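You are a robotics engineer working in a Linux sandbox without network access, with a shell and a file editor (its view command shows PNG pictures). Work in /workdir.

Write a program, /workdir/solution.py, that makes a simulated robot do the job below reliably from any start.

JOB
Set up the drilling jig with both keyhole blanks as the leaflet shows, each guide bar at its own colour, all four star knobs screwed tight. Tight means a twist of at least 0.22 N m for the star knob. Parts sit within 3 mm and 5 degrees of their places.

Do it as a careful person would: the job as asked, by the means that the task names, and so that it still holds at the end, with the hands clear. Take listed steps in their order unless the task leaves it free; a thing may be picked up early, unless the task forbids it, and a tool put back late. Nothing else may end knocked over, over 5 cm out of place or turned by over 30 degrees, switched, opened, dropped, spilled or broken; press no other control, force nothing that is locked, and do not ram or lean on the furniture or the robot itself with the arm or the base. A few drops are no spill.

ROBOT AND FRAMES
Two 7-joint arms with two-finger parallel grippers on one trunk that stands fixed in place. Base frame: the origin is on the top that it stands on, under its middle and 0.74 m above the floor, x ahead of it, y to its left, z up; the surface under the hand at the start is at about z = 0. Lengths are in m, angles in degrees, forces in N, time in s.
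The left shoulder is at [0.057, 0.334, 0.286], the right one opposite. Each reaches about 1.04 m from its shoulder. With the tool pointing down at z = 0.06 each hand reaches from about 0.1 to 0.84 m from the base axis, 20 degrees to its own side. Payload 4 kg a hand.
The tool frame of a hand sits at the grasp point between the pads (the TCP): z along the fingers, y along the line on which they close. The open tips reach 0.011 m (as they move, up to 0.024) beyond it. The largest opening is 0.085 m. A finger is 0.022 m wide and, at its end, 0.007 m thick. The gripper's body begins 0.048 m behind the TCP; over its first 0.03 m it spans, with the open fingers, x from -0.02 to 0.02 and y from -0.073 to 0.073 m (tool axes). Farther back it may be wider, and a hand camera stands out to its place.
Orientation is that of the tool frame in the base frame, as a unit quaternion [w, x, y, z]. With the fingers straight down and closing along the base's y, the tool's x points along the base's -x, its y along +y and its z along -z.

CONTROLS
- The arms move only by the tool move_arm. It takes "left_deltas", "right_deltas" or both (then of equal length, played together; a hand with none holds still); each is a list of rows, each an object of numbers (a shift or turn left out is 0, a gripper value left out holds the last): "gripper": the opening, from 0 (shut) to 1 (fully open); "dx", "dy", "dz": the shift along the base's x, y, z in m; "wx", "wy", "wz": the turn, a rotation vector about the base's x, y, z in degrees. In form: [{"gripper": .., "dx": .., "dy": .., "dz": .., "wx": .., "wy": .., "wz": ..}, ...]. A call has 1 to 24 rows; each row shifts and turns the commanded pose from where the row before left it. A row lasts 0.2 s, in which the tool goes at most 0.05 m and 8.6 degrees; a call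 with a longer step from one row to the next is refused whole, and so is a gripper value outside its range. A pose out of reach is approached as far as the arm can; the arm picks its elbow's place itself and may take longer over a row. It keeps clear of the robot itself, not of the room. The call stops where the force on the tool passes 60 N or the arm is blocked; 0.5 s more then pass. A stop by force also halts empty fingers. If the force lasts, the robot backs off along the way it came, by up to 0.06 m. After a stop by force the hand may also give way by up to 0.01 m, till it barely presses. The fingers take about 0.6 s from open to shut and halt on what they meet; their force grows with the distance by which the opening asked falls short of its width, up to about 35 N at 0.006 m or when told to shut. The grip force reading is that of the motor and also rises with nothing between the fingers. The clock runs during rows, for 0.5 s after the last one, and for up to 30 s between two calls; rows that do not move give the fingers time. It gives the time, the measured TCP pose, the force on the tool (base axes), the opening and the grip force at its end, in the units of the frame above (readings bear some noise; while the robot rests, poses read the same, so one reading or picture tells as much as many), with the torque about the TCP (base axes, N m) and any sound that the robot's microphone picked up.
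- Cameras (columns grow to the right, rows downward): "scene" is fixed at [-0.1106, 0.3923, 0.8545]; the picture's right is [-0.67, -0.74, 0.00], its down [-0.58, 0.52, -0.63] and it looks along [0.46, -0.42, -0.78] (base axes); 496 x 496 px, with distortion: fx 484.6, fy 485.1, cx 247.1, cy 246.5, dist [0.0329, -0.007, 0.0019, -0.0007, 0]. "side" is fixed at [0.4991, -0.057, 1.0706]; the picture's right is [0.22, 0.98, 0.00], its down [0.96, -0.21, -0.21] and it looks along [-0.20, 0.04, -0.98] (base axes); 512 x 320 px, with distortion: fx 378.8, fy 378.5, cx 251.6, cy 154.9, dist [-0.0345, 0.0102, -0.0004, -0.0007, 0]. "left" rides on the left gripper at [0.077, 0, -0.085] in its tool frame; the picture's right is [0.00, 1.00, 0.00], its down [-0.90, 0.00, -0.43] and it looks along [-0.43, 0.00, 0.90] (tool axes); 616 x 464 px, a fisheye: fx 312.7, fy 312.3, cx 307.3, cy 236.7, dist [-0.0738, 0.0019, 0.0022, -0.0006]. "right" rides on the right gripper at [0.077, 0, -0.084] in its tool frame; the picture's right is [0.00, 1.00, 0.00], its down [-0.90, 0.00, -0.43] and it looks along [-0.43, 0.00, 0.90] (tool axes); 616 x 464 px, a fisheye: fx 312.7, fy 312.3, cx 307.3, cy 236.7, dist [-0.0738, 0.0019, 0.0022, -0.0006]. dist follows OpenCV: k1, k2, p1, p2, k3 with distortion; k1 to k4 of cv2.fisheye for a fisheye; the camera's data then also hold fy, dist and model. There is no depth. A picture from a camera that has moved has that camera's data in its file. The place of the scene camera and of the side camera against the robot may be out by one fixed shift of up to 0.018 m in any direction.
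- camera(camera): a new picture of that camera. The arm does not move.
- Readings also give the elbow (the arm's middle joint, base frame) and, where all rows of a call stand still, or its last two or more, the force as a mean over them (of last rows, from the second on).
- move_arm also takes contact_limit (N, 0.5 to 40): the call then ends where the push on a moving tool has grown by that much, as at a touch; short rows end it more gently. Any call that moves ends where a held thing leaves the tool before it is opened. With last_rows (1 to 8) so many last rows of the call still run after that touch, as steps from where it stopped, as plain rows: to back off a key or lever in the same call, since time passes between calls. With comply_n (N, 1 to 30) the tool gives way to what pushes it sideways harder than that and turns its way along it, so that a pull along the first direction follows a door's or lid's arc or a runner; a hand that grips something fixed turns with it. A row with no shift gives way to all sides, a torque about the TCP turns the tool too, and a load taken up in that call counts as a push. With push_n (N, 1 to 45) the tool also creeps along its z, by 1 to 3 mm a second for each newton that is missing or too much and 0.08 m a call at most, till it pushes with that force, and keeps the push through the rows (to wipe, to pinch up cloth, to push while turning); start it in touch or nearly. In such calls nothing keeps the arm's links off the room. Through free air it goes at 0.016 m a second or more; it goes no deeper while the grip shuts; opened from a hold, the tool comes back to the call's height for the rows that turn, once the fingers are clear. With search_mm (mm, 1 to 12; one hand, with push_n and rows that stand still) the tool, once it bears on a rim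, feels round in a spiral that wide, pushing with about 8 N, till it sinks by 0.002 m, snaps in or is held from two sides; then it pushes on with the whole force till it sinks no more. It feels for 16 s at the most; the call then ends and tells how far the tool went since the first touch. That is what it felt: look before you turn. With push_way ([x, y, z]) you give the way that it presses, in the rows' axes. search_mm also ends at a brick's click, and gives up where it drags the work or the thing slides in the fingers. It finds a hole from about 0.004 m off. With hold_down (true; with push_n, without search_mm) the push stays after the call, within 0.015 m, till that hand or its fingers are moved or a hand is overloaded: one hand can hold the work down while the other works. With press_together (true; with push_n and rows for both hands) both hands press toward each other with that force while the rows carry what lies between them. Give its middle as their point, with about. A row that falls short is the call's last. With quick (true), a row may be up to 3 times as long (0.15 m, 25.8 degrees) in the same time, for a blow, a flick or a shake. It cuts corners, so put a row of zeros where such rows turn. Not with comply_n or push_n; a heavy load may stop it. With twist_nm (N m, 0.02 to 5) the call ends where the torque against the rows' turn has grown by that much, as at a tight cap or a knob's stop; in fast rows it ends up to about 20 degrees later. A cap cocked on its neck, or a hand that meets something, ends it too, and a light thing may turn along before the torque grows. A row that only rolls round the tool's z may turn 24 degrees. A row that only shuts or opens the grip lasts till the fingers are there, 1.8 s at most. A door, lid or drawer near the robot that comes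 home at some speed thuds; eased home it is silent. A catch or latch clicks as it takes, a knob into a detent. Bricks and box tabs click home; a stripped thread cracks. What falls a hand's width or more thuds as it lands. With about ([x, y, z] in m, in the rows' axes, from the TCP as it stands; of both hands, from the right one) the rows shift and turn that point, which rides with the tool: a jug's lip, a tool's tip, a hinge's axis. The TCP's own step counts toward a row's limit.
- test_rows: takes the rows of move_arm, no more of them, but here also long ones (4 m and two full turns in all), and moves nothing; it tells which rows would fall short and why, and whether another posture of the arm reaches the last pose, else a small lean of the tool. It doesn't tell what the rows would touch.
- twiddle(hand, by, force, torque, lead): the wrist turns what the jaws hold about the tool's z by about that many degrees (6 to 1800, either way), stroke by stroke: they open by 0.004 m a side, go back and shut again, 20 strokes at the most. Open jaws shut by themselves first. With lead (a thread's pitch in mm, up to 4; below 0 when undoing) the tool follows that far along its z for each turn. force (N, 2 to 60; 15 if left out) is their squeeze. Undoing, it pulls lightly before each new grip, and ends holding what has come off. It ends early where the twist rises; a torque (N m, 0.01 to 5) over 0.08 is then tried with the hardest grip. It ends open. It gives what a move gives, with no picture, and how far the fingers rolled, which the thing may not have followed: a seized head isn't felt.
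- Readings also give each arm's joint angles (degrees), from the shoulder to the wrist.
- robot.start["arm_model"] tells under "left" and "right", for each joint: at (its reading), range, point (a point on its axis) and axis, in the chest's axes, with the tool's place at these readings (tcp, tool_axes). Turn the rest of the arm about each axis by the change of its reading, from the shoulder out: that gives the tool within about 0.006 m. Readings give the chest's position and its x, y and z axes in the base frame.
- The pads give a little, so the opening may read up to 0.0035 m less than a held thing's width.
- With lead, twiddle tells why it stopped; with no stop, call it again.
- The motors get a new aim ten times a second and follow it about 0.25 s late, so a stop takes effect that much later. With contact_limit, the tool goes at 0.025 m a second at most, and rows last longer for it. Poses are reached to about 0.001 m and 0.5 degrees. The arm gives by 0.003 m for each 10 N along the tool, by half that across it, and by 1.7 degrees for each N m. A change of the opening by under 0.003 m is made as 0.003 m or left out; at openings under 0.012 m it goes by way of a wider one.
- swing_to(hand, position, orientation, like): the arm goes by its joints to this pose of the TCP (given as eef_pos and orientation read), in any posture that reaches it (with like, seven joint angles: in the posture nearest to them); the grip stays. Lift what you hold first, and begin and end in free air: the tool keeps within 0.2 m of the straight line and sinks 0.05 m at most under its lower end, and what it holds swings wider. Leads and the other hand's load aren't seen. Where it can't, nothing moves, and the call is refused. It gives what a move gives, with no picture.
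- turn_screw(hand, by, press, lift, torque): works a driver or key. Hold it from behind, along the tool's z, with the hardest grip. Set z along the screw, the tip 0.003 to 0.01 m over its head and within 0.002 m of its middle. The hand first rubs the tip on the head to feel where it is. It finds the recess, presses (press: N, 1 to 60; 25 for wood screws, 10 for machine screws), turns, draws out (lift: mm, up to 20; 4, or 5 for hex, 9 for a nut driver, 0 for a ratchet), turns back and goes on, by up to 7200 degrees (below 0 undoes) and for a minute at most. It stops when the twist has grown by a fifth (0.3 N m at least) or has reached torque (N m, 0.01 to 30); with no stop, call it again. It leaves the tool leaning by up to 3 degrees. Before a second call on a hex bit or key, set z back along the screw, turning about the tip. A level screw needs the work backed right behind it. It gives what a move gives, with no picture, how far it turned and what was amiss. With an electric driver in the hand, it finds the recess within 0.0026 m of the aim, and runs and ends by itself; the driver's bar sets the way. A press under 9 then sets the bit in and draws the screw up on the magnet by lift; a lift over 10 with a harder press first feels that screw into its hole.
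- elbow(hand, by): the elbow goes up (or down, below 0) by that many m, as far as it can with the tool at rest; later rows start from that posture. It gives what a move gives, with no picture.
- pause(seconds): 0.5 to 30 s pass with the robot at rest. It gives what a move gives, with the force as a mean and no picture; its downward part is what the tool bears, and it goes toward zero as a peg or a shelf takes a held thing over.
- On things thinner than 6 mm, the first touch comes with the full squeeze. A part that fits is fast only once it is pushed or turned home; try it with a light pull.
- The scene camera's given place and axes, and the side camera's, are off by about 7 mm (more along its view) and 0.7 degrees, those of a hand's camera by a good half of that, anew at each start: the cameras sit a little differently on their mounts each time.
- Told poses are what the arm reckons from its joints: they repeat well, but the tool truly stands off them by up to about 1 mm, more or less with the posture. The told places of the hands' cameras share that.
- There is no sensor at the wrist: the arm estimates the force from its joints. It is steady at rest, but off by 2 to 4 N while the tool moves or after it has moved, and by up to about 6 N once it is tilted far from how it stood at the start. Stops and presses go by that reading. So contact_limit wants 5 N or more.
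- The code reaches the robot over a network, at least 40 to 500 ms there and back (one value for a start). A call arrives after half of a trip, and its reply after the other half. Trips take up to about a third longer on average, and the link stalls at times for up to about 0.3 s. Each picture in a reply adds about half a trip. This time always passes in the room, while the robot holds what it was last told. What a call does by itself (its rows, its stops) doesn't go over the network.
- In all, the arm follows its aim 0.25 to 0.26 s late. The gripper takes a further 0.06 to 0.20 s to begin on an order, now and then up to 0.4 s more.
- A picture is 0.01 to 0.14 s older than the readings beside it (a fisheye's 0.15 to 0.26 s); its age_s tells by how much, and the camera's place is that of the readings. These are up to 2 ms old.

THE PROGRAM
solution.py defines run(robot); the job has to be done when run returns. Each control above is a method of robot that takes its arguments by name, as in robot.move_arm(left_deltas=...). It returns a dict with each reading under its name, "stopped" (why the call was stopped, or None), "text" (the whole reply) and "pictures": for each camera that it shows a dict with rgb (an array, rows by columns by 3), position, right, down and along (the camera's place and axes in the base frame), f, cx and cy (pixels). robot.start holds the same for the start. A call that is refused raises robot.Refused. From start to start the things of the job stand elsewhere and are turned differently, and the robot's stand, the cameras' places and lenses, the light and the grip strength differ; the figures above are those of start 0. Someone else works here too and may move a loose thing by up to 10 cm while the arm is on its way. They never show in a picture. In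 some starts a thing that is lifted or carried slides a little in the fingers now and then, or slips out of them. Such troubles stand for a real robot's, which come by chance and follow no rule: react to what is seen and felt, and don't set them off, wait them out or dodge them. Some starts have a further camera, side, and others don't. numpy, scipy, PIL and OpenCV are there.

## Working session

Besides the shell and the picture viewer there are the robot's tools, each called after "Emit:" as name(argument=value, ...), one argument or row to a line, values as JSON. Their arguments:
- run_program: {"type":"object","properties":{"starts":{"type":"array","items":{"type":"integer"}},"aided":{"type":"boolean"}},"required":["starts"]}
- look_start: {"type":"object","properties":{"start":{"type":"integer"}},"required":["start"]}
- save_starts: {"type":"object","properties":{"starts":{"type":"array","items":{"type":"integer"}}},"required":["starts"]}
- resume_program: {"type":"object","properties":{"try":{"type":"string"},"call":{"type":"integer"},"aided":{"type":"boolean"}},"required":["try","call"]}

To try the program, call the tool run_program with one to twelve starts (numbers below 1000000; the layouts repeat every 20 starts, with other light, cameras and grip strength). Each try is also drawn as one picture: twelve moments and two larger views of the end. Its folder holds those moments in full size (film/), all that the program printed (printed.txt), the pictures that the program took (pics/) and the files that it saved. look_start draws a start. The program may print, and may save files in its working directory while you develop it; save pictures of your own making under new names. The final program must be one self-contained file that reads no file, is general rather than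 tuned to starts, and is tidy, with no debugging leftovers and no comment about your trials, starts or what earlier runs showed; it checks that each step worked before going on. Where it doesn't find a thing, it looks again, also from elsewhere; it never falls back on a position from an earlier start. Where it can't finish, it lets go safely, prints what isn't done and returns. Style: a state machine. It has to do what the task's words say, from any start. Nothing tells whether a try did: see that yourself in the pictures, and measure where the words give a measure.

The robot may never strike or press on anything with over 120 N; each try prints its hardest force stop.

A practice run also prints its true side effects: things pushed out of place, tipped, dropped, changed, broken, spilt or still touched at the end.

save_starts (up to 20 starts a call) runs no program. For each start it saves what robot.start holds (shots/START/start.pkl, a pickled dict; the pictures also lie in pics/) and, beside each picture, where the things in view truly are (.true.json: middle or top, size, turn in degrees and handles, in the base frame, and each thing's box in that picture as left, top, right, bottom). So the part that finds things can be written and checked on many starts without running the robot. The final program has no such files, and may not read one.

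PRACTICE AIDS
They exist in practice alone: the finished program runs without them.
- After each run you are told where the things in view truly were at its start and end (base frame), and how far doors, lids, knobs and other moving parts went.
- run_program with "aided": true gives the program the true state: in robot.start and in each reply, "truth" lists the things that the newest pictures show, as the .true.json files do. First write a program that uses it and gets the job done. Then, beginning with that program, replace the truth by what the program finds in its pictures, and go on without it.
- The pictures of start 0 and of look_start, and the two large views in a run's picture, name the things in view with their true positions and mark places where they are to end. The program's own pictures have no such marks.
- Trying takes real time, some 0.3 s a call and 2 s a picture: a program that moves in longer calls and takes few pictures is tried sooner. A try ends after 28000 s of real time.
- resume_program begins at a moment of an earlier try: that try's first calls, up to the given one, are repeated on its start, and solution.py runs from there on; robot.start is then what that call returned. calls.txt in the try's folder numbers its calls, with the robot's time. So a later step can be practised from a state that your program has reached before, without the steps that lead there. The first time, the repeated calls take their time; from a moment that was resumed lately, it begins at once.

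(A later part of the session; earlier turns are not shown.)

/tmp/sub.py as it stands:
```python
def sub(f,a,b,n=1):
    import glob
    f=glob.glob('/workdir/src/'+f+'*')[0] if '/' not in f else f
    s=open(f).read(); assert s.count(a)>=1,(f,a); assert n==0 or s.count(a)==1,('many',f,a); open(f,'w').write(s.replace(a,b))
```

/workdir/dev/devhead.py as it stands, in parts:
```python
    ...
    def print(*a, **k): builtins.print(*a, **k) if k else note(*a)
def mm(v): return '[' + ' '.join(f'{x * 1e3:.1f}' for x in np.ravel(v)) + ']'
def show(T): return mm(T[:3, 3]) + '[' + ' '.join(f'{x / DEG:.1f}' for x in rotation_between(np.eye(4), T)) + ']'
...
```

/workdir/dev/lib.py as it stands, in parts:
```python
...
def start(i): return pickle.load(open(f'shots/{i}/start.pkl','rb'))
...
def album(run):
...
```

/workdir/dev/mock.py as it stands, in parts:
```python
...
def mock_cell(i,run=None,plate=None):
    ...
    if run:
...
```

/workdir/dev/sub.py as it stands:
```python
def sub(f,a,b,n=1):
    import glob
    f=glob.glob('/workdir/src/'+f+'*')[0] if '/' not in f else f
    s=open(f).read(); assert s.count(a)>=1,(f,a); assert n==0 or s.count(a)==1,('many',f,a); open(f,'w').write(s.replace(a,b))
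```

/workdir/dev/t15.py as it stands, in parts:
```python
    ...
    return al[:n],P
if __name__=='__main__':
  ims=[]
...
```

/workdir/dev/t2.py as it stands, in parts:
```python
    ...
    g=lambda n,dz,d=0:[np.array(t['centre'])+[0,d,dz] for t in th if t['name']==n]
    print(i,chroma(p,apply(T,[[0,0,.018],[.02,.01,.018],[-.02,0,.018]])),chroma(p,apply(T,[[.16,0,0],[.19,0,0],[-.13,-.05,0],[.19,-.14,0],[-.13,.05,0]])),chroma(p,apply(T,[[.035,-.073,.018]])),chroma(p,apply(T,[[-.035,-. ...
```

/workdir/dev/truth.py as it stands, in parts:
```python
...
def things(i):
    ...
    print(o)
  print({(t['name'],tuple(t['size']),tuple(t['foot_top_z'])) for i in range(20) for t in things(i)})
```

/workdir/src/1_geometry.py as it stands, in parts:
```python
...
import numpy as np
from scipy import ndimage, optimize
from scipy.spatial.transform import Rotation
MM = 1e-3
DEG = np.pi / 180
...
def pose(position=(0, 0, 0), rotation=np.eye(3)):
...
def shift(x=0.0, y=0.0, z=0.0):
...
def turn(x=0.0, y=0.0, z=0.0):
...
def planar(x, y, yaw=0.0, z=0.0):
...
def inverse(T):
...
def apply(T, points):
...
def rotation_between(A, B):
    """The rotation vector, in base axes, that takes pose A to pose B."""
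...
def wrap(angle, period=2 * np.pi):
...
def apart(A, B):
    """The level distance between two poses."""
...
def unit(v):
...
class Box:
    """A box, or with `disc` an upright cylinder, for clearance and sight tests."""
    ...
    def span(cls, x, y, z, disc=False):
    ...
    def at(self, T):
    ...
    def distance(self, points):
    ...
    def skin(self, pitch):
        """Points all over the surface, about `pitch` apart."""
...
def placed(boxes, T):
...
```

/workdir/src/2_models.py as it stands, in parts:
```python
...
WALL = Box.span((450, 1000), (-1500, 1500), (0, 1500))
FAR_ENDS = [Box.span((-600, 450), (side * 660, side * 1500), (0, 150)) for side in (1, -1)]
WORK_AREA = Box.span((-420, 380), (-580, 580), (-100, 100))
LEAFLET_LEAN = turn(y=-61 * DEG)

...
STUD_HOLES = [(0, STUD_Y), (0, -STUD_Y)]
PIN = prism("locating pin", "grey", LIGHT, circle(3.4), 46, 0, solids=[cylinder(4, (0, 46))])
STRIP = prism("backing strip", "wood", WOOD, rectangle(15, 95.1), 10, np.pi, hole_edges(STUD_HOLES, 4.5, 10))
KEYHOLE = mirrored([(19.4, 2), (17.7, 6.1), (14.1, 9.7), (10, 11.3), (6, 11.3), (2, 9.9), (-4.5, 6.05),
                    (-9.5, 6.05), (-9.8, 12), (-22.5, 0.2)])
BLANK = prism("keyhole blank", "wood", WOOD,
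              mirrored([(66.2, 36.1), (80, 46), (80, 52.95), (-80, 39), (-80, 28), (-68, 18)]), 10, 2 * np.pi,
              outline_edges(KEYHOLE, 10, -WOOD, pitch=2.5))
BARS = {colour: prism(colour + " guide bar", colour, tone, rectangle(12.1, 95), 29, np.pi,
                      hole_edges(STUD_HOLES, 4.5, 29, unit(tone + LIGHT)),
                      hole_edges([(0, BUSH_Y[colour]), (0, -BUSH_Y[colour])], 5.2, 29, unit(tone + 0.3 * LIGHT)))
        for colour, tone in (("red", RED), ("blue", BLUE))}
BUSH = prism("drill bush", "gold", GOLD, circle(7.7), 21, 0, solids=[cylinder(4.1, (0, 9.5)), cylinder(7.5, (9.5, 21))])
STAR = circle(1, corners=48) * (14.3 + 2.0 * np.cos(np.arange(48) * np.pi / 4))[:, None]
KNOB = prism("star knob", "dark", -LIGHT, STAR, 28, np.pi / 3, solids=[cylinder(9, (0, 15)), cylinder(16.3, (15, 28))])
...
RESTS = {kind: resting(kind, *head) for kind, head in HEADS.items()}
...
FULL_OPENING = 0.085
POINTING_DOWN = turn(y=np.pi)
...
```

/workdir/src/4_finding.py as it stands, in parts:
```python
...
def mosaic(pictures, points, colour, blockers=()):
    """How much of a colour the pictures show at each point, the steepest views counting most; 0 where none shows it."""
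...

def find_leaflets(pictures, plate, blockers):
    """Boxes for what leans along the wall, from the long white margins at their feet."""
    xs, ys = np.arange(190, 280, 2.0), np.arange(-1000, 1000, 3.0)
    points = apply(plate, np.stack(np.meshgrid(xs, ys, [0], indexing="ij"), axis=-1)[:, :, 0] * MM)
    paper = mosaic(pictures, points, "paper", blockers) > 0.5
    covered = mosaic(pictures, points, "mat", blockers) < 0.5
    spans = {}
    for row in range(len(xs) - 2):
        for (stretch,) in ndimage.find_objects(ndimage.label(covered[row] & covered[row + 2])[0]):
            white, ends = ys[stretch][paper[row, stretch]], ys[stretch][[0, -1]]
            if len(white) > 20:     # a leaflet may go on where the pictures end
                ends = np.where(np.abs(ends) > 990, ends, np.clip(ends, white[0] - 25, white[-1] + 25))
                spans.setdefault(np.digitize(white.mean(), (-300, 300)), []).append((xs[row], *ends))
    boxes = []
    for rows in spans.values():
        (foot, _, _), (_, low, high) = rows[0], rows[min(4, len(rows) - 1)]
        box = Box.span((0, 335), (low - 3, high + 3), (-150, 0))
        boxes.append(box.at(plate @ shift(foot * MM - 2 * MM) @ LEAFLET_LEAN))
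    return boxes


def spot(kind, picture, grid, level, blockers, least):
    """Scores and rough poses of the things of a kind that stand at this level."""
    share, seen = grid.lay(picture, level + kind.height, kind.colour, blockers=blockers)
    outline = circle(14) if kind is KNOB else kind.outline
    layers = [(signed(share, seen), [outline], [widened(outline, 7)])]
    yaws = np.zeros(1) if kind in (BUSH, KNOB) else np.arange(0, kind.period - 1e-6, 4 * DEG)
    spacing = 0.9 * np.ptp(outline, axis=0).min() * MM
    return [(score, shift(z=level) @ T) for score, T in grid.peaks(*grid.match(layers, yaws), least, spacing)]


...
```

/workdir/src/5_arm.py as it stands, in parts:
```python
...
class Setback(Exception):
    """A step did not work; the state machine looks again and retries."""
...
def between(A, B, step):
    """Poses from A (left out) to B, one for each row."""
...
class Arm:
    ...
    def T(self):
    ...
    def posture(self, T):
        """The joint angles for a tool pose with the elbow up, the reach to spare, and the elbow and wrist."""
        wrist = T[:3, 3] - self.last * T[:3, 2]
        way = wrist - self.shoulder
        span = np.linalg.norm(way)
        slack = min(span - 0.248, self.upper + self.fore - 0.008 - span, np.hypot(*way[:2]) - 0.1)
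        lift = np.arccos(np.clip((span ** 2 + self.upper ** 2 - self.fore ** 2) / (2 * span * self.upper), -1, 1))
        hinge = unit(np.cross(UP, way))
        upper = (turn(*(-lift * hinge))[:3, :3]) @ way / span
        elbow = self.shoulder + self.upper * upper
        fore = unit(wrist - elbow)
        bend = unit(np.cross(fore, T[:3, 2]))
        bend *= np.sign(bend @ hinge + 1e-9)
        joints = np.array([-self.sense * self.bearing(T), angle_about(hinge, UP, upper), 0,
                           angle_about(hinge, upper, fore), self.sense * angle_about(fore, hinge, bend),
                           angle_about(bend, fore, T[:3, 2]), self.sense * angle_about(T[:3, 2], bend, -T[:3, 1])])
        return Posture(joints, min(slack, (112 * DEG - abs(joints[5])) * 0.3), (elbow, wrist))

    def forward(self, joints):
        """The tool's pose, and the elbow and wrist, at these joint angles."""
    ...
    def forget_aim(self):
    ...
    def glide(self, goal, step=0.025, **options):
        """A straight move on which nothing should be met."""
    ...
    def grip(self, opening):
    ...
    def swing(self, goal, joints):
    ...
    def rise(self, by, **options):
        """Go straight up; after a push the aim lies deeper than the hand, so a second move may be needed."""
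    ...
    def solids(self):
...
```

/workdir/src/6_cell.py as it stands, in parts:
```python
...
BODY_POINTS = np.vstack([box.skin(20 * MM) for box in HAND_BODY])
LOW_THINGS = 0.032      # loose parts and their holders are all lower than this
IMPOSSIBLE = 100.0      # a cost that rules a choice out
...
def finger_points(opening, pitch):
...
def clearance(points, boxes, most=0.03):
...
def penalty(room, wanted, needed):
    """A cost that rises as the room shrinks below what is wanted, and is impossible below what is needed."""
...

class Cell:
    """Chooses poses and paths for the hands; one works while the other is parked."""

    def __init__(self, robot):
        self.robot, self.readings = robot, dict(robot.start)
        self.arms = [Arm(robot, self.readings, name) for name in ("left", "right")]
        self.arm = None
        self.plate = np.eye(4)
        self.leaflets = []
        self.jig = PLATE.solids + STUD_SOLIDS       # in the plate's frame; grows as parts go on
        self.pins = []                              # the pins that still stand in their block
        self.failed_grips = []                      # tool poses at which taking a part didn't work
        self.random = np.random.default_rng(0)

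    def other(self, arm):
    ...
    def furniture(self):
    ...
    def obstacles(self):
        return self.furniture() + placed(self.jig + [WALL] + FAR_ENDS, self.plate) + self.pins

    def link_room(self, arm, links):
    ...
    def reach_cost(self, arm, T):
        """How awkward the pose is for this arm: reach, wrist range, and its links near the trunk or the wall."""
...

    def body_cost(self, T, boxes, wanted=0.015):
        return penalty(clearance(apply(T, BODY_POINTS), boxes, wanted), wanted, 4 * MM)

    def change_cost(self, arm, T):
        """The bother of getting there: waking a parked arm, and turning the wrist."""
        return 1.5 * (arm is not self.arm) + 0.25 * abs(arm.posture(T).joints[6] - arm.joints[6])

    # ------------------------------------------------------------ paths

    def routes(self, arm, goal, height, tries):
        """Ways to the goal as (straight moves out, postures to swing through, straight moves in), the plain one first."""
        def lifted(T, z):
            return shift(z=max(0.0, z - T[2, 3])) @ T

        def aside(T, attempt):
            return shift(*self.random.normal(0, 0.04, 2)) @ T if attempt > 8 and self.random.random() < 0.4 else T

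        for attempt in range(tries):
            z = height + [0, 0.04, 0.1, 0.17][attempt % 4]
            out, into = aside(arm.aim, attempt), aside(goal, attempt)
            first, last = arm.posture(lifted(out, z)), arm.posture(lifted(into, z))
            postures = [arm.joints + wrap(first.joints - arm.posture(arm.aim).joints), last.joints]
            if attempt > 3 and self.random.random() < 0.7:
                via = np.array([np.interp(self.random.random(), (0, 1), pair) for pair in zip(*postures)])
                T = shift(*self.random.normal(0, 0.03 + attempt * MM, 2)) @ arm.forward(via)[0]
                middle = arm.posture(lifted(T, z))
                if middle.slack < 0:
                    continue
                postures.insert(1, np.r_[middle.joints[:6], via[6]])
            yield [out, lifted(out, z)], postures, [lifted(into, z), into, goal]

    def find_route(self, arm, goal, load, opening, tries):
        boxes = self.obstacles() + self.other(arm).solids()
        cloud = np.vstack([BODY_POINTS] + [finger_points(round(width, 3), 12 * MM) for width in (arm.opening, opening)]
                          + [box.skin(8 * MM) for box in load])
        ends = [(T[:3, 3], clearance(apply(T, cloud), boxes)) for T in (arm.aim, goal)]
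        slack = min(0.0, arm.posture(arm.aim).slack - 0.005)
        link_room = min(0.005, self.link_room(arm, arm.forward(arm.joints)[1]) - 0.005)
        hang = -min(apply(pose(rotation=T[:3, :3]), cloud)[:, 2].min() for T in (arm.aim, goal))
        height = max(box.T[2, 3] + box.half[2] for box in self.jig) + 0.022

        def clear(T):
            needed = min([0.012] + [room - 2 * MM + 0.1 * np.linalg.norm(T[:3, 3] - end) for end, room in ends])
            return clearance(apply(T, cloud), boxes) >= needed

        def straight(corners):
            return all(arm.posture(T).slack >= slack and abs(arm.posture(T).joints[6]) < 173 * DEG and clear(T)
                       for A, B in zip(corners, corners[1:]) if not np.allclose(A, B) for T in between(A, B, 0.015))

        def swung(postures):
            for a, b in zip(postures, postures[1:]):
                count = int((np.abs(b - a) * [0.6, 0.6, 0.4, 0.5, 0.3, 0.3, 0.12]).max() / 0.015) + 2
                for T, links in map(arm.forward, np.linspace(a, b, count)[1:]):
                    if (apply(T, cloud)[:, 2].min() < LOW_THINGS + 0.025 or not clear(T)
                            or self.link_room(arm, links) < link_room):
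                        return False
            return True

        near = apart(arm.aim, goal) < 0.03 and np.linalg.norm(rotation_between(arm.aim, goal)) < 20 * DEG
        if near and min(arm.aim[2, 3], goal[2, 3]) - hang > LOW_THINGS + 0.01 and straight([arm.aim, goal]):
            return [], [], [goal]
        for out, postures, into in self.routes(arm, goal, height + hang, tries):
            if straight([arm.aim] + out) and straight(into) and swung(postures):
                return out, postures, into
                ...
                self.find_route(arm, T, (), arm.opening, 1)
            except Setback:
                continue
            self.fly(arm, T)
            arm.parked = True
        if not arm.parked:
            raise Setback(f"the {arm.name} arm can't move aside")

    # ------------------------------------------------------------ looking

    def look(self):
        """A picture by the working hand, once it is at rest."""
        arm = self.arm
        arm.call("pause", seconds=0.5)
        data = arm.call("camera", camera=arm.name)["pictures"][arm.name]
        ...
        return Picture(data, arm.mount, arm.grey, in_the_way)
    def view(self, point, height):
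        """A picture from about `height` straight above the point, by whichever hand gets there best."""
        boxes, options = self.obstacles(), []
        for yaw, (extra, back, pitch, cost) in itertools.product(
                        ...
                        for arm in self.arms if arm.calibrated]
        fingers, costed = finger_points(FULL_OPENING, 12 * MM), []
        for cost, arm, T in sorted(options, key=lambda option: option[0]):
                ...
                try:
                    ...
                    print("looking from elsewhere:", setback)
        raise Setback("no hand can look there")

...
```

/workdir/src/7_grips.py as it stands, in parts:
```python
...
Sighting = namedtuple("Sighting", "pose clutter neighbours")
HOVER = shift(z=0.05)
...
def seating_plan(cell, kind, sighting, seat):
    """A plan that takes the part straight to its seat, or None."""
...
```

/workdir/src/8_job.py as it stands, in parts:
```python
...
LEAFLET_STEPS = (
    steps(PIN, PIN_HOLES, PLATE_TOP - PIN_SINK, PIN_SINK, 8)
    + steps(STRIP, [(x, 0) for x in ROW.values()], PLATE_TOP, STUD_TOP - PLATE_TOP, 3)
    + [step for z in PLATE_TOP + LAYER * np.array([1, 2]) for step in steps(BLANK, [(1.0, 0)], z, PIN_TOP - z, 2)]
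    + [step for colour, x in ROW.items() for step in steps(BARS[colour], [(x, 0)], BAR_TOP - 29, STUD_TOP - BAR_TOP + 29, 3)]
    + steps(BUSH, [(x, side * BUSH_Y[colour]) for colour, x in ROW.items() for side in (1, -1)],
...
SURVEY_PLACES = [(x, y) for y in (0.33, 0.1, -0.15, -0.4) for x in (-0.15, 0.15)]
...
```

View /tmp/a.png

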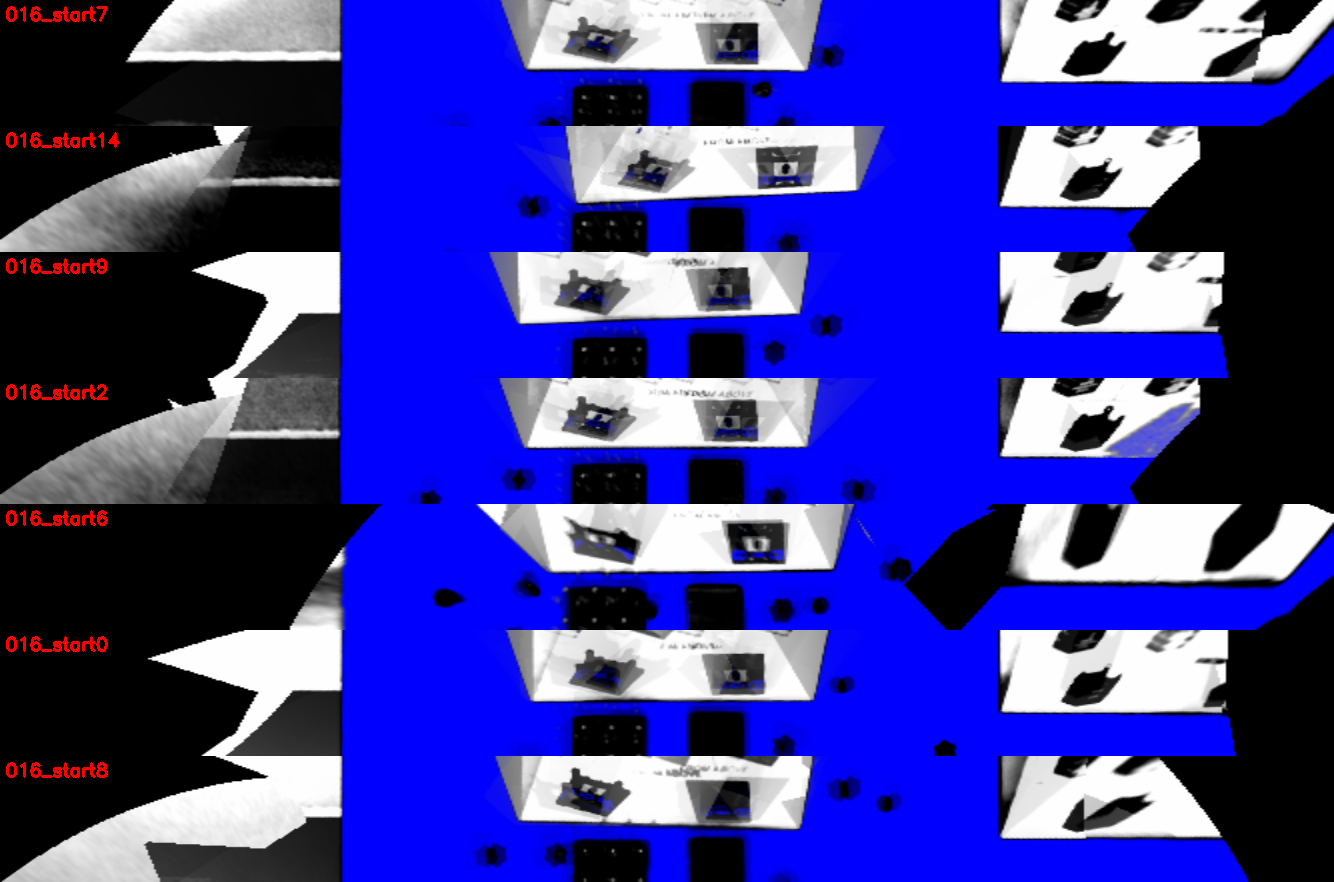

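```bash
cd /workdir && python3 - <<'E'
import sys,re;sys.path.insert(0,'dev')
from sub import sub
s=open('src/4_finding.py').read()
a=s.index('def find_leaflets'); b=s.index('def spot(kind')
new='''def find_leaflets(pictures, plate, blockers):
    """Boxes for the sheets that lean along the wall, from the white margins on which they stand."""
    xs, ys = np.arange(170, 290, 2.0), np.arange(-1000, 1000, 3.0)
    points = apply(plate, np.stack(np.meshgrid(xs, ys, [0], indexing="ij"), axis=-1)[:, :, 0] * MM)
    paper, mat = (mosaic(pictures, points, colour, blockers) > 0.5 for colour in ("paper", "mat"))
    sheets, count = ndimage.label(ndimage.binary_opening(paper, np.ones((2, 2))))
    boxes = []
    for sheet in (sheets == label for label in range(1, count + 1)):
        rows = sheet.argmax(axis=0)
        foot = np.flatnonzero(sheet.any(axis=0) & mat[np.maximum(rows - 3, 0), np.arange(len(ys))])
        if len(foot) < 30:
            continue
        slope, x = stats.siegelslopes(xs[rows[foot]], ys[foot])
        foot = foot[np.abs(xs[rows[foot]] - x - slope * ys[foot]) < 10]
        ends, unseen = ys[foot[[0, -1]]], max(0.0, LEAFLET_WIDTH - np.ptp(ys[foot]))
        beyond = np.clip(foot[[0, -1]] + [-5, 5], 0, len(ys) - 1)
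        ends += np.array([-1, 1]) * (4 + unseen * ~mat[rows[foot[[0, -1]]] + 4, beyond])     # it goes on where it is hidden
        boxes.append(Box.span((0, 335), ends, (-150, 0)).at(plate @ planar((x - 3) * MM, 0, -slope) @ LEAFLET_LEAN))
    return boxes


'''
open('src/4_finding.py','w').write(s[:a]+new+s[b:])
sub('1','from scipy import ndimage, optimize','from scipy import ndimage, optimize, stats')
sub('2','LEAFLET_LEAN = turn(y=-61 * DEG)','LEAFLET_WIDTH, LEAFLET_LEAN = 425.0, turn(y=-61 * DEG)')
E
cat > dev/t19.py <<'E'
import sys;sys.path.insert(0,'dev')
from lib import *
class R:
    def __init__(s,i): s.start=start(i)
for r in sorted(glob.glob('runs/01[68]*')):
    r=r[5:]; i=int(r.split('start')[1])%20
    pl,al=album(r); c=Cell(R(i)); n=14
    print(r,[(show(inverse(pl)@b.T@inverse(LEAFLET_LEAN)),mm(b.half[1])) for b in find_leaflets(al[:n],pl,c.furniture())])
E
python3 dev/t19.py
```

```text
016_start0 [('[355.8 -717.5 110.1][-0.0 0.0 0.0]', '[216.5]'), ('[373.8 -7.0 110.1][-0.0 0.0 0.0]', '[217.0]')]
016_start1 [('[361.8 -714.5 110.1][-0.0 0.0 0.0]', '[216.5]'), ('[385.8 -19.0 110.1][-0.0 0.0 0.0]', '[217.0]')]
016_start14 [('[357.8 -714.5 110.1][-0.0 0.0 -0.0]', '[216.5]'), ('[372.7 -71.3 110.1][-0.0 -0.0 2.4]', '[212.5]')]
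016_start18 [('[361.8 -714.5 110.1][-0.0 0.0 0.0]', '[216.5]'), ('[381.6 -17.5 110.1][-0.0 -0.0 1.2]', '[215.5]')]
016_start2 [('[361.8 -590.5 110.1][-0.0 0.0 -0.0]', '[89.5]'), ('[375.8 2.0 110.1][-0.0 0.0 -0.0]', '[217.0]')]
016_start3 [('[359.8 -714.5 110.1][0.0 -0.0 -0.0]', '[216.5]'), ('[385.8 17.0 110.1][0.0 -0.0 -0.0]', '[217.0]')]
016_start4 [('[359.8 -714.5 110.1][0.0 -0.0 0.0]', '[216.5]'), ('[375.8 -1.0 110.1][0.0 -0.0 0.0]', '[214.0]')]
016_start5 [('[359.8 -714.5 110.1][0.0 0.0 0.0]', '[216.5]'), ('[375.8 2.0 110.1][0.0 0.0 0.0]', '[217.0]')]
016_start6 [('[377.8 -32.5 110.1][0.0 -0.0 0.0]', '[221.5]')]
016_start7 [('[357.8 -717.5 110.1][-0.0 0.0 -0.0]', '[216.5]'), ('[373.8 -1.0 110.1][-0.0 0.0 -0.0]', '[214.0]')]
016_start8 [('[357.8 -717.5 110.1][0.0 -0.0 -0.0]', '[216.5]'), ('[377.0 5.1 110.1][0.0 0.0 -1.3]', '[216.5]')]
016_start9 [('[359.8 -717.5 110.1][0.0 0.0 0.0]', '[216.5]'), ('[379.1 15.7 110.1][-0.0 0.0 1.8]', '[214.0]')]
018_start3 [('[359.8 -714.5 110.1][0.0 0.0 0.0]', '[216.5]'), ('[385.8 14.0 110.1][0.0 0.0 0.0]', '[214.0]')]
018_start9 [('[359.8 -714.5 110.1][0.0 0.0 0.0]', '[216.5]'), ('[378.8 15.4 110.1][0.0 0.0 1.7]', '[214.0]')]
```

```bash
cd /workdir && python3 - <<'E'
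import sys,re;sys.path.insert(0,'dev')
from sub import sub
sub('4','np.maximum(rows - 3, 0)','np.maximum(rows - 6, 0)')
sub('4','''        ends, unseen = ys[foot[[0, -1]]], max(0.0, LEAFLET_WIDTH - np.ptp(ys[foot]))
        beyond = np.clip(foot[[0, -1]] + [-5, 5], 0, len(ys) - 1)
        ends += np.array([-1, 1]) * (4 + unseen * ~mat[rows[foot[[0, -1]]] + 4, beyond])     # it goes on where it is hidden
''','''        ends, unseen = ys[foot[[0, -1]]], max(0.0, LEAFLET_WIDTH - np.ptp(ys[foot]))
        ends += np.array([-1, 1]) * 4 + unseen * np.sign(ends) * (ends * [-1, 1] > 0)     # its outer ends may be out of sight
''')
E
python3 dev/t19.py
```

```text
016_start0 [('[355.8 -717.5 110.1][-0.0 0.0 0.0]', '[216.5]'), ('[373.8 -7.0 110.1][-0.0 0.0 0.0]', '[217.0]')]
016_start1 [('[361.8 -714.5 110.1][-0.0 0.0 0.0]', '[216.5]'), ('[385.8 -19.0 110.1][-0.0 0.0 0.0]', '[217.0]')]
016_start14 [('[357.8 -714.5 110.1][-0.0 0.0 -0.0]', '[216.5]'), ('[372.7 -69.9 110.1][0.0 0.0 2.3]', '[219.0]')]
016_start18 [('[361.8 -714.5 110.1][-0.0 0.0 0.0]', '[216.5]'), ('[381.7 -16.0 110.1][-0.0 -0.0 1.2]', '[217.0]')]
016_start2 [('[361.8 -717.5 110.1][-0.0 0.0 -0.0]', '[216.5]'), ('[375.8 2.0 110.1][-0.0 0.0 -0.0]', '[217.0]')]
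016_start3 [('[359.8 -714.5 110.1][0.0 -0.0 -0.0]', '[216.5]'), ('[385.2 16.6 110.1][0.0 0.0 0.4]', '[217.5]')]
016_start4 [('[361.7 -715.5 110.1][-0.0 -0.0 0.4]', '[218.5]'), ('[375.8 0.5 110.1][0.0 -0.0 0.0]', '[217.5]')]
016_start5 [('[359.8 -714.5 110.1][0.0 0.0 0.0]', '[216.5]'), ('[375.8 2.0 110.1][0.0 0.0 0.0]', '[217.0]')]
016_start6 [('[363.8 -750.5 110.1][0.0 -0.0 0.0]', '[216.5]'), ('[377.8 -32.5 110.1][0.0 -0.0 0.0]', '[221.5]')]
016_start7 [('[357.8 -717.5 110.1][-0.0 0.0 -0.0]', '[216.5]'), ('[373.8 0.5 110.1][-0.0 0.0 -0.0]', '[217.5]')]
016_start8 [('[357.8 -717.5 110.1][0.0 -0.0 -0.0]', '[216.5]'), ('[363.4 -325.4 110.1][-0.0 0.0 -2.8]', '[216.5]'), ('[378.9 85.3 110.1][-0.0 -0.0 -1.4]', '[294.0]')]
016_start9 [('[359.8 -717.5 110.1][0.0 0.0 0.0]', '[216.5]'), ('[379.1 15.7 110.1][-0.0 0.0 1.8]', '[219.0]')]
018_start3 [('[359.8 -714.5 110.1][0.0 0.0 0.0]', '[216.5]'), ('[385.8 14.0 110.1][0.0 0.0 0.0]', '[219.0]')]
018_start9 [('[359.8 -714.5 110.1][0.0 0.0 0.0]', '[216.5]'), ('[378.9 15.4 110.1][-0.0 -0.0 1.7]', '[219.0]')]
```

```bash
cd /workdir && python3 - <<'E'
import sys,re;sys.path.insert(0,'dev')
from sub import sub
sub('4','''    sheets, count = ndimage.label(ndimage.binary_opening(paper, np.ones((2, 2))))
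''','''    sheets, count = ndimage.label(ndimage.binary_opening(ndimage.binary_closing(paper, np.ones((1, 15))), np.ones((2, 2))))
''')
E
python3 dev/t19.py
```

```text
016_start0 [('[355.8 -717.5 110.1][-0.0 0.0 0.0]', '[216.5]'), ('[373.8 -7.0 110.1][-0.0 0.0 0.0]', '[217.0]')]
016_start1 [('[363.1 -713.3 110.1][0.0 -0.0 0.5]', '[216.5]'), ('[385.8 -19.0 110.1][-0.0 0.0 0.0]', '[217.0]')]
016_start14 [('[357.8 -714.5 110.1][-0.0 0.0 -0.0]', '[216.5]'), ('[372.7 -70.0 110.1][0.0 0.0 2.3]', '[219.0]')]
016_start18 [('[361.8 -714.5 110.1][-0.0 0.0 0.0]', '[216.5]'), ('[381.5 -14.7 110.1][-0.0 0.0 1.1]', '[217.5]')]
016_start2 [('[361.8 -717.5 110.1][-0.0 0.0 -0.0]', '[216.5]'), ('[375.8 2.0 110.1][-0.0 0.0 -0.0]', '[217.0]')]
016_start3 [('[359.8 -714.5 110.1][0.0 -0.0 -0.0]', '[216.5]'), ('[383.8 15.5 110.1][0.0 -0.0 -0.0]', '[217.5]')]
016_start4 [('[361.8 -716.5 110.1][-0.0 0.0 0.6]', '[220.0]'), ('[373.8 0.5 110.1][0.0 -0.0 0.0]', '[217.5]')]
016_start5 [('[359.8 -714.5 110.1][0.0 0.0 0.0]', '[216.5]'), ('[375.8 2.0 110.1][0.0 0.0 0.0]', '[217.0]')]
016_start6 [('[363.8 -750.5 110.1][0.0 -0.0 0.0]', '[216.5]'), ('[377.8 -32.5 110.1][0.0 -0.0 0.0]', '[221.5]')]
016_start7 [('[357.8 -717.5 110.1][-0.0 0.0 -0.0]', '[216.5]'), ('[373.8 0.5 110.1][-0.0 0.0 -0.0]', '[217.5]')]
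016_start8 [('[357.8 -717.5 110.1][0.0 -0.0 -0.0]', '[216.5]'), ('[364.6 -318.5 110.1][0.0 0.0 -2.5]', '[216.5]'), ('[378.8 85.3 110.1][-0.0 -0.0 -1.4]', '[294.0]')]
016_start9 [('[359.8 -717.5 110.1][0.0 0.0 0.0]', '[216.5]'), ('[379.1 15.7 110.1][-0.0 0.0 1.8]', '[219.0]')]
018_start3 [('[359.8 -714.5 110.1][0.0 0.0 0.0]', '[216.5]'), ('[384.9 15.1 110.1][-0.0 0.0 0.4]', '[219.0]')]
018_start9 [('[359.8 -714.5 110.1][0.0 0.0 0.0]', '[216.5]'), ('[378.9 15.4 110.1][0.0 0.0 1.7]', '[219.0]')]
```

```bash
cd /workdir && python3 - <<'E'
import sys,re;sys.path.insert(0,'dev')
s=open('src/4_finding.py').read()
a=s.index('def find_leaflets'); b=s.index('def spot(kind')
new='''def find_leaflets(pictures, plate, blockers):
    """Boxes for the sheets that lean along the wall, from the white margins on which they stand."""
    xs, ys = np.arange(170, 290, 2.0), np.arange(-1000, 1000, 3.0)
    points = apply(plate, np.stack(np.meshgrid(xs, ys, [0], indexing="ij"), axis=-1)[:, :, 0] * MM)
    paper, mat = (mosaic(pictures, points, colour, blockers) > 0.5 for colour in ("paper", "mat"))
    rows = ndimage.binary_opening(paper, np.ones((2, 4))).argmax(axis=0)
    feet = np.flatnonzero((rows > 6) & mat[rows - 6, np.arange(len(ys))])
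    boxes = []
    for foot in np.split(feet, np.flatnonzero(np.diff(ys[feet]) > 150) + 1):
        if len(foot) > 25:
            slope, x = stats.siegelslopes(xs[rows[foot]], ys[foot])
            ends = ys[foot[np.abs(xs[rows[foot]] - x - slope * ys[foot]) < 10][[0, -1]]]
            unseen = max(0.0, LEAFLET_WIDTH - np.ptp(ends))     # an end that points away from the plate may be out of sight
            ends += [-1, 1] * (4 + unseen * (ends * [-1, 1] > 0))
            boxes.append(Box.span((0, 335), ends, (-150, 0)).at(plate @ planar((x - 3) * MM, 0, -slope) @ LEAFLET_LEAN))
    return boxes


'''
open('src/4_finding.py','w').write(s[:a]+new+s[b:])
E
python3 dev/t19.py
```

```text
016_start0 [('[355.8 -717.5 110.1][-0.0 0.0 0.0]', '[216.5]'), ('[373.8 -7.0 110.1][-0.0 0.0 0.0]', '[217.0]')]
016_start1 [('[361.8 -714.5 110.1][-0.0 0.0 0.0]', '[216.5]'), ('[385.8 -19.0 110.1][-0.0 0.0 0.0]', '[217.0]')]
016_start14 [('[357.8 -714.5 110.1][-0.0 0.0 -0.0]', '[216.5]'), ('[372.8 -69.9 110.1][0.0 -0.0 2.4]', '[219.0]')]
016_start18 [('[361.8 -714.5 110.1][-0.0 0.0 0.0]', '[216.5]'), ('[381.7 -16.0 110.1][-0.0 -0.0 1.2]', '[217.0]')]
016_start2 [('[361.8 -717.5 110.1][-0.0 0.0 -0.0]', '[216.5]'), ('[375.8 2.0 110.1][-0.0 0.0 -0.0]', '[217.0]')]
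016_start3 [('[359.8 -714.5 110.1][0.0 -0.0 -0.0]', '[216.5]'), ('[385.3 16.7 110.1][0.0 -0.0 0.5]', '[217.5]')]
016_start4 [('[361.7 -715.5 110.1][-0.0 -0.0 0.4]', '[218.5]'), ('[375.8 0.5 110.1][0.0 -0.0 0.0]', '[217.5]')]
016_start5 [('[359.8 -714.5 110.1][0.0 0.0 0.0]', '[216.5]'), ('[375.8 2.0 110.1][0.0 0.0 0.0]', '[217.0]')]
016_start6 [('[363.8 -750.5 110.1][0.0 -0.0 0.0]', '[216.5]'), ('[377.8 -32.5 110.1][0.0 -0.0 0.0]', '[221.5]')]
016_start7 [('[357.8 -717.5 110.1][-0.0 0.0 -0.0]', '[216.5]'), ('[373.8 0.5 110.1][-0.0 0.0 -0.0]', '[217.5]')]
016_start8 [('[357.8 -717.5 110.1][0.0 -0.0 -0.0]', '[216.5]'), ('[376.7 7.1 110.1][-0.0 0.0 -1.5]', '[217.0]')]
016_start9 [('[359.8 -717.5 110.1][0.0 0.0 0.0]', '[216.5]'), ('[379.1 15.7 110.1][-0.0 0.0 1.8]', '[219.0]')]
018_start3 [('[359.8 -714.5 110.1][0.0 0.0 0.0]', '[216.5]'), ('[385.8 14.0 110.1][0.0 0.0 0.0]', '[219.0]')]
018_start9 [('[359.8 -714.5 110.1][0.0 0.0 0.0]', '[216.5]'), ('[378.9 15.4 110.1][-0.0 -0.0 1.7]', '[219.0]')]
```

```bash
cd /workdir && python3 - <<'E'
import sys,re;sys.path.insert(0,'dev')
from sub import sub
s=open('src/6_cell.py').read()
a=s.index('    # ------------------------------------------------------------ paths'); b=s.index('    # ------------------------------------------------------------ looking')
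new='''    # ------------------------------------------------------------ paths

    def fly(self, arm, goal, load=(), opening=None, tries=150):
        """Take the hand, with the boxes it holds (tool frame), through free air to the goal."""
        route = Router(self, arm, goal, load, arm.opening if opening is None else opening).route(tries)
        if route is None:
            raise Setback("no clear path")
        out, postures, into = route
        self.failed_flights += 1
        for T in out:
            if not np.allclose(T, arm.aim, atol=MM):
                arm.glide(T)
        hops = [joints for a, b in zip(postures, postures[1:]) if a is not b
                for joints in np.linspace(a, b, int(np.abs(b - a)[:2].max() / (55 * DEG)) + 2)[1:]]
        for joints in hops:
            arm.swing(into[0] if joints is hops[-1] else arm.forward(joints)[0], joints)
        for A, B in zip(into, into[1:-1]):
            if not np.allclose(A, B, atol=MM) and not np.allclose(B, goal, atol=MM):
                arm.glide(B)
        arm.glide(goal, opening=opening)
        if np.linalg.norm((arm.T - goal)[:3, 3]) > 5 * MM or np.linalg.norm(rotation_between(arm.T, goal)) > 3 * DEG:
            arm.forget_aim()
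            raise Setback("the hand fell short")
        self.failed_flights = 0

    def travel(self, arm, goal, load=(), opening=None):
        self.park(self.other(arm))
        self.arm, arm.parked = arm, False
        self.fly(arm, goal, load, opening)

    def park(self, arm):
        """Swing an arm to its own side, as far round as the room allows."""
        outward = np.sign(arm.shoulder[1] - self.other(arm).shoulder[1])
        for bearing, (radius, z) in itertools.product(np.arange(90, -31, -15) * DEG * outward, [(0.3, 0.3), (0.22, 0.43)]):
            if arm.parked:
                return
            place = apply(planar(*arm.shoulder[:2], bearing), [radius, 0, z])
            cost, T = min(((self.reach_cost(arm, T) + self.change_cost(arm, T) + self.air_cost(T), T)
                           for T in (tool_pose(place, yaw) for yaw in np.arange(0, 360, 20) * DEG)), key=lambda option: option[0])
            if cost < 8:
                try:
                    self.fly(arm, T, tries=40)
                    arm.parked = True
                except Setback as setback:
                    print("parking elsewhere:", setback)
        if not arm.parked:
            raise Setback(f"the {arm.name} arm can't move aside")

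'''
s=s[:a]+new+s[b:]
a=s.index('        fingers, costed = finger_points'); b=s.index('        raise Setback("no hand can look there")')
s=s[:a]+'''        chosen = []
        for arm in self.arms:
            costed = []
            for cost, _, T in sorted((option for option in options if option[1] is arm), key=lambda option: option[0]):
                if cost < IMPOSSIBLE and sum(other[0] < cost for other in costed) < 2:
                    costed.append((cost + self.air_cost(T), arm, T))
            chosen += sorted(costed, key=lambda option: option[0])[:2]
        for cost, arm, T in sorted(chosen, key=lambda option: option[0]):
            if cost < IMPOSSIBLE:
                try:
                    self.travel(arm, T, opening=FULL_OPENING)
                    return self.look()
                except Setback as setback:
                    print("looking from elsewhere:", setback)
'''+s[b:]
s=s.replace('boxes, options = self.obstacles(), []','options = []')
s=s.replace('''    def change_cost(self''','''    def air_cost(self, T):
        """How near to anything the open hand would be at T."""
        boxes, fingers = self.obstacles(), apply(T, finger_points(FULL_OPENING, 12 * MM))
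        return self.body_cost(T, boxes, 0.03) + penalty(clearance(fingers, boxes), 0.03, 0.01)

    def change_cost(self''')
s=s.replace('''        self.random = np.random.default_rng(0)
''','''        self.failed_flights = 0                     # in a row; each makes the next go higher
        self.random = np.random.default_rng(0)
''')
s=s.replace('''class Cell:
''','''Way = namedtuple("Way", "corners postures")     # from one end of a route: straight moves, then swings


class Router:
    """Finds a clear way for one hand: straight up, by swings of the joints, and straight down."""

    def __init__(self, cell, arm, goal, load, opening):
        self.cell, self.arm, self.ends = cell, arm, (arm.aim, goal)
        self.boxes = cell.obstacles() + cell.other(arm).solids()
        self.cloud = np.vstack([BODY_POINTS] + [box.skin(8 * MM) for box in load]
                               + [finger_points(round(width, 3), 12 * MM) for width in (arm.opening, opening)])
        self.end_rooms = [clearance(apply(T, self.cloud), self.boxes) for T in self.ends]
        self.slack = min(0.0, arm.posture(arm.aim).slack - 0.005)
        self.link_room = min(0.005, cell.link_room(arm, arm.forward(arm.joints)[1]) - 0.005)
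        self.hang = -min(apply(pose(rotation=T[:3, :3]), self.cloud)[:, 2].min() for T in self.ends)
        self.height = self.hang + max(box.T[2, 3] + box.half[2] for box in cell.jig) + 0.022 + 0.03 * (cell.failed_flights % 4)

    def clear(self, T):
        """Whether the hand has room at T; near the ends it needs no more than it has there."""
        needed = min([0.012] + [room - 2 * MM + 0.1 * np.linalg.norm((T - end)[:3, 3])
                                for end, room in zip(self.ends, self.end_rooms)])
        return clearance(apply(T, self.cloud), self.boxes) >= needed

    def can_glide(self, corners):
        poses = [T for A, B in zip(corners, corners[1:]) if not np.allclose(A, B) for T in between(A, B, 0.015)]
        return all(posture.slack >= self.slack and abs(posture.joints[6]) < 173 * DEG and self.clear(T)
                   for T, posture in zip(poses, map(self.arm.posture, poses)))

    @staticmethod
    def sweep(a, b):
        """About how far the hand goes between two postures."""
        return (np.abs(b - a) * [0.6, 0.6, 0.4, 0.5, 0.3, 0.3, 0.12]).max()

    def can_swing(self, a, b):
        return all(apply(T, self.cloud)[:, 2].min() >= LOW_THINGS + 0.025 and self.clear(T)
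                   and self.cell.link_room(self.arm, links) >= self.link_room
                   for T, links in map(self.arm.forward, np.linspace(a, b, int(self.sweep(a, b) / 0.015) + 2)[1:-1]))

    def way_up(self, side, attempt):
        arm, T = self.arm, self.ends[side]
        aside = shift(*self.cell.random.normal(0, 0.04, 2)) @ T if attempt > 3 else T
        top = shift(z=max(0.0, self.height + [0, 0.04, 0.1, 0.17][attempt % 4] - T[2, 3])) @ aside
        joints = arm.posture(top).joints
        if side == 0:
            joints = arm.joints + wrap(joints - arm.posture(T).joints)
        return Way([T, aside, top], [joints]) if self.can_glide([T, aside, top]) else None

    def way_to(self, joints, ways):
        near = sorted(ways, key=lambda way: self.sweep(way.postures[-1], joints))[:3]
        return next((Way(way.corners, way.postures + [joints]) for way in near if self.can_swing(way.postures[-1], joints)), None)

    def stopover(self):
        """A random clear posture somewhere between the ends."""
        arm, uniform = self.arm, self.cell.random.uniform
        low, high = np.sort([arm.bearing(T) for T in self.ends]) + np.array([-15, 15]) * DEG
        place = apply(planar(*arm.shoulder[:2], uniform(low, high)), [uniform(0.12, 0.55), 0, self.height + uniform(0, 0.3)])
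        T = tool_pose(place, uniform(0, 2 * np.pi))
        joints, slack, _ = arm.posture(T)
        return joints if slack > 0 and max(abs(joints[0]), abs(joints[6])) < 168 * DEG and self.clear(T) else None

    def route(self, tries):
        """The straight moves out, the postures to swing through and the straight moves in; None if there is no way."""
        start, goal = self.ends
        near = apart(start, goal) < 0.03 and np.linalg.norm(rotation_between(start, goal)) < 20 * DEG
        if near and min(start[2, 3], goal[2, 3]) - self.hang > LOW_THINGS + 0.01 and self.can_glide(self.ends):
            return [], [], [goal]
        trees = [], []
        for attempt in range(tries):
            stopover = self.stopover() if attempt > 3 and attempt % 5 else None
            for side in (0, 1):
                if stopover is not None:
                    way = self.way_to(stopover, trees[side])
                else:
                    way = self.way_up(side, attempt) if attempt < 4 or attempt % 5 == 0 else None
                if way:
                    trees[side].append(way)
                    if other := self.way_to(way.postures[-1], trees[1 - side]):
                        out, into = (other, way) if side else (way, other)
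                        return out.corners, out.postures + into.postures[::-1], into.corners[::-1]
        return None


class Cell:
''')
open('src/6_cell.py','w').write(s)
sub('5','span - 0.248','span - 0.262')
E
cat > dev/dry.py <<'E'
import sys;sys.path.insert(0,'dev')
from mock import *
def layout(i):
    T=truth.things(i); by=lambda n:[t for t in T if t['name']==n]
    b=min(by('keyhole blank'),key=lambda t:t['centre'][1]); yaw=(b['yaw']+90)*DEG
    plate=planar(*b['centre'][:2],yaw)@shift(0.0135,-0.193)
    def P(t): return planar(*t['centre'][:2],(t['yaw']+90)*DEG,t['foot_top_z'][0] if not t['tilt'] else 0)
    parts={PIN:[P(t) for t in by('locating pin')],STRIP:[P(t) for t in by('backing strip')],BLANK:[P(t) for t in by('keyhole blank')],
      BARS['red']:[P(t) for t in by('red guide bar')],BARS['blue']:[P(t) for t in by('blue guide bar')],
      BUSH:[P(t)@RESTS[BUSH][1 if t['tilt'] else 0] for t in by('drill bush')]}
    rg=np.random.default_rng(i)
    parts[KNOB]=[plate@planar(x*MM,y*MM,rg.uniform(0,1)) for x,y in [(185,220),(180,-170),(225,-290),(100,330)]]
    return plate,parts
def dry(i):
    c=mock_cell(i); plate,parts=layout(i); c.plate=plate
    for a in c.arms: a.plate=plate
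    out=[]; t0=time.time()
    def attempt(name,f):
        t=time.time(); n=c.robot.calls
        try: r=f()
        except Setback as e: out.append(f'{name} FAILED {e};'); return None
        if time.time()-t>8: out.append(f'{name} slow {time.time()-t:.0f};')
        return r or True
    for a in c.arms:
        toward = unit(np.r_[(a.shoulder - plate[:3, 3])[:2], 0])
        places = [np.r_[plate[:2, 3], 0.19] + toward * d for d in (0, 0.03, -0.03, 0.06, -0.06, 0.09, 0.12, 0.15)]
        places = [p for p in places if a.posture(tool_pose(p, 0)).slack > 0.03]
        attempt('cal'+a.name,lambda:c.travel(a,tool_pose(places[0],a.bearing(tool_pose(places[0],0))+np.pi-a.sense*125*DEG),opening=0.085))
    for p in sorted(apply(plate,[np.r_[p,0] for p in SURVEY_PLACES]),key=lambda p:np.linalg.norm(p-c.arm.shoulder)):
        attempt(f'survey{mm(apply(inverse(plate),p)[:2])}',lambda:c.view(p,0.38))
    c.leaflets=[Box.span((0,335),e,(-150,0)).at(plate@shift(x)@LEAFLET_LEAN) for x,e in ((0.226,(-250,220)),(0.212,(-934,-500)))]
    for n,s in enumerate(LEAFLET_STEPS):
        T=parts[s.kind].pop(0); name=f'{n}{s.kind.name.split()[-1]}'
        c.pins=[b.at(o) for o in parts[PIN] for b in PIN.solids]
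        attempt(name+' view',lambda:c.view(T[:3,3]*[1,1,0],0.2 if s.kind.period<2 else 0.23))
        t=time.time(); p=seating_plan(c,s.kind,Sighting(T,None,[]),plate@s.seat)
        if time.time()-t>10: out.append(f'{name} plan slow {time.time()-t:.0f};')
        if p is None: out.append(f'{name} NO PLAN;')
        else:
            a=p.arm; G=p.source@p.grip.tool
            if p.cost>9: out.append(f'{name} cost {p.cost:.0f};')
            if attempt(name+' hover',lambda:c.travel(a,HOVER@G,opening=p.grip.width+2*p.grip.gap)):
                a.glide(G,opening=p.grip.width); a.rise(0.03); H=p.goal@p.grip.tool
                if attempt(name+' carry',lambda:c.travel(a,shift(z=s.entry+0.015)@H,placed(s.kind.solids,inverse(p.grip.tool)))):
                    a.glide(H); a.rise(0.035)
        c.jig=c.jig+placed(s.kind.solids,s.seat)
    for a in c.arms: attempt('park',lambda:c.park(a))
    print(i,f'{time.time()-t0:.0f}s calls {c.robot.calls}',*out,flush=True)
if __name__=='__main__':
    for i in map(int,sys.argv[1:]): dry(i)
E
(python3 dev/dry.py 6 0 & python3 dev/dry.py 8 4; wait)
```

```text
8 28s calls 314 14bush cost 9; 19knob NO PLAN;
parking elsewhere: no clear path
parking elsewhere: no clear path
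parking elsewhere: no clear path
6 30s calls 317 calright FAILED no clear path; 18knob NO PLAN;
4 21s calls 326
0 22s calls 319
```

```bash
cd /workdir && cat > dev/t20.py <<'E'
import sys;sys.path.insert(0,'dev')
from dry import *
c=mock_cell(6); plate,parts=layout(6); c.plate=plate
L,R=c.arms
import lib
of=c.fly
def fly(arm,goal,*a,**k):
    try: of(arm,goal,*a,**k); r='ok'
    except Setback as e: r=e; raise
    finally: print(arm.name,show(goal@POINTING_DOWN),'q',np.round(arm.posture(goal).joints/DEG),r)
c.fly=fly
for a in c.arms:
    toward = unit(np.r_[(a.shoulder - plate[:3, 3])[:2], 0])
    places = [np.r_[plate[:2, 3], 0.19] + toward * d for d in (0, 0.03, -0.03, 0.06, -0.06, 0.09, 0.12, 0.15)]
    places = [p for p in places if a.posture(tool_pose(p, 0)).slack > 0.03]
    G=tool_pose(places[0],a.bearing(tool_pose(places[0],0))+np.pi-a.sense*125*DEG)
    try: c.travel(a,G,opening=0.085)
    except Setback:
        r=Router(c,a,G,(),0.085); print(r.end_rooms,r.link_room,r.height,[r.way_up(s,k) is not None for s in (0,1) for k in range(4)], np.round(a.joints/DEG))
        print([ (mm(b.T[:3,3]),round(b.distance(apply(G,r.cloud)).min(),3)) for b in r.boxes if b.distance(apply(G,r.cloud)).min()<0.05])
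E
python3 dev/t20.py
```

```text
right [59.8 -550.2 430.0][-0.0 -0.0 -40.0] q [ -90.  -13.    0.   95.   -0.   98. -130.] ok
left [215.1 125.0 190.0][0.0 -0.0 2.1] q [ 53.   3.   0. 128.   0.  49. 125.] ok
left [60.0 629.8 300.0][0.0 -0.0 140.0] q [-90.   0.   0. 108.   0.  72. 130.] ok
right [215.1 125.0 190.0][0.0 -0.0 16.2] q [ 71.  29.   0.  90.   0.  61. 125.] no clear path
[np.float64(0.022727354941494193), 0.03] 0.005 0.10029933602262281 [True, True, True, True, True, True, True, True] [ -90.  -13.    0.   95.   -0.   98. -130.]
[]
```

```bash
cd /workdir && python3 - <<'E'
import sys,re;sys.path.insert(0,'dev')
from sub import sub
s=open('src/6_cell.py').read()
a=s.index('    def park(self'); b=s.index('    # ------------------------------------------------------------ looking')
s=s[:a]+'''    def park(self, arm):
        """Swing an arm to its own side, as far round as it has plenty of room."""
        if arm.parked:
            return
        outward, places = np.sign(arm.shoulder[1] - self.other(arm).shoulder[1]), []
        for radius, z in [(0.3, 0.3), (0.22, 0.43)]:
            for bearing in np.arange(-45, 91, 15):
                place = apply(planar(*arm.shoulder[:2], outward * bearing * DEG), [radius, 0, z])
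                poses = [tool_pose(place, yaw) for yaw in np.arange(0, 360, 20) * DEG]
                costs = [self.reach_cost(arm, T) + self.change_cost(arm, T) + self.air_cost(T) for T in poses]
                if np.median(costs) > 8:
                    break
                places.append((-bearing, z, poses[np.argmin(costs)]))
        for *_, T in sorted(places, key=lambda place: place[:2])[:4]:
            try:
                self.fly(arm, T)
                arm.parked = True
                return
            except Setback as setback:
                print("parking elsewhere:", setback)
        raise Setback(f"the {arm.name} arm can't move aside")

'''+s[b:]
open('src/6_cell.py','w').write(s)
sub('6','''        return self.furniture() + placed(self.jig + [WALL] + FAR_ENDS, self.plate) + self.pins
''','''        unknown = [] if self.leaflets else [ANY_LEAFLET]
        return self.furniture() + placed(self.jig + [WALL] + FAR_ENDS + unknown, self.plate) + self.pins
''')
sub('2','''LEAFLET_WIDTH, LEAFLET_LEAN = 425.0, turn(y=-61 * DEG)
''','''LEAFLET_WIDTH, LEAFLET_LEAN = 425.0, turn(y=-61 * DEG)


def leaflet(foot, ends):
    """The room that a leaflet takes which stands at x = foot, between these y."""
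    return Box.span((0, 335), ends, (-150, 0)).at(foot @ LEAFLET_LEAN)


ANY_LEAFLET = leaflet(shift(0.21), (-1000, 1000))
''')
sub('4','''Box.span((0, 335), ends, (-150, 0)).at(plate @ planar((x - 3) * MM, 0, -slope) @ LEAFLET_LEAN)''','''leaflet(plate @ planar((x - 3) * MM, 0, -slope), ends)''')
sub('2','''which stands at x = foot, between these y."""''','''whose foot runs along the y axis of a pose, between these ends."""''')
E
python3 dev/t20.py; (python3 dev/dry.py 6 0 1 2 3 5 7 9 10 11 & python3 dev/dry.py 8 4 12 13 14 15 16 17 18 19; wait)
```

```text
right [272.3 -273.3 430.0][-0.0 -0.0 -40.0] q [ 15. -13.   0.  95.   0.  98. 125.] ok
left [215.1 125.0 190.0][0.0 -0.0 2.1] q [ 53.   3.   0. 128.   0.  49. 125.] ok
left [60.0 629.8 300.0][0.0 -0.0 140.0] q [-90.   0.   0. 108.   0.  72. 130.] ok
right [215.1 125.0 190.0][0.0 -0.0 16.2] q [ 71.  29.   0.  90.   0.  61. 125.] ok
6 24s calls 302 18knob NO PLAN;
8 34s calls 314 14bush cost 9; 19knob NO PLAN;
0 26s calls 319
4 26s calls 326
1 32s calls 324
12 28s calls 323
2 25s calls 315
13 27s calls 329
3 28s calls 328
14 31s calls 332
5 26s calls 315
15 23s calls 312
7 24s calls 296 6strip NO PLAN; 15bush NO PLAN;
16 27s calls 319
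9 24s calls 305
17 27s calls 308
10 30s calls 331
18 24s calls 308 7strip cost 11; 15bush cost 12;
11 24s calls 301 15bush NO PLAN;
19 25s calls 318
```

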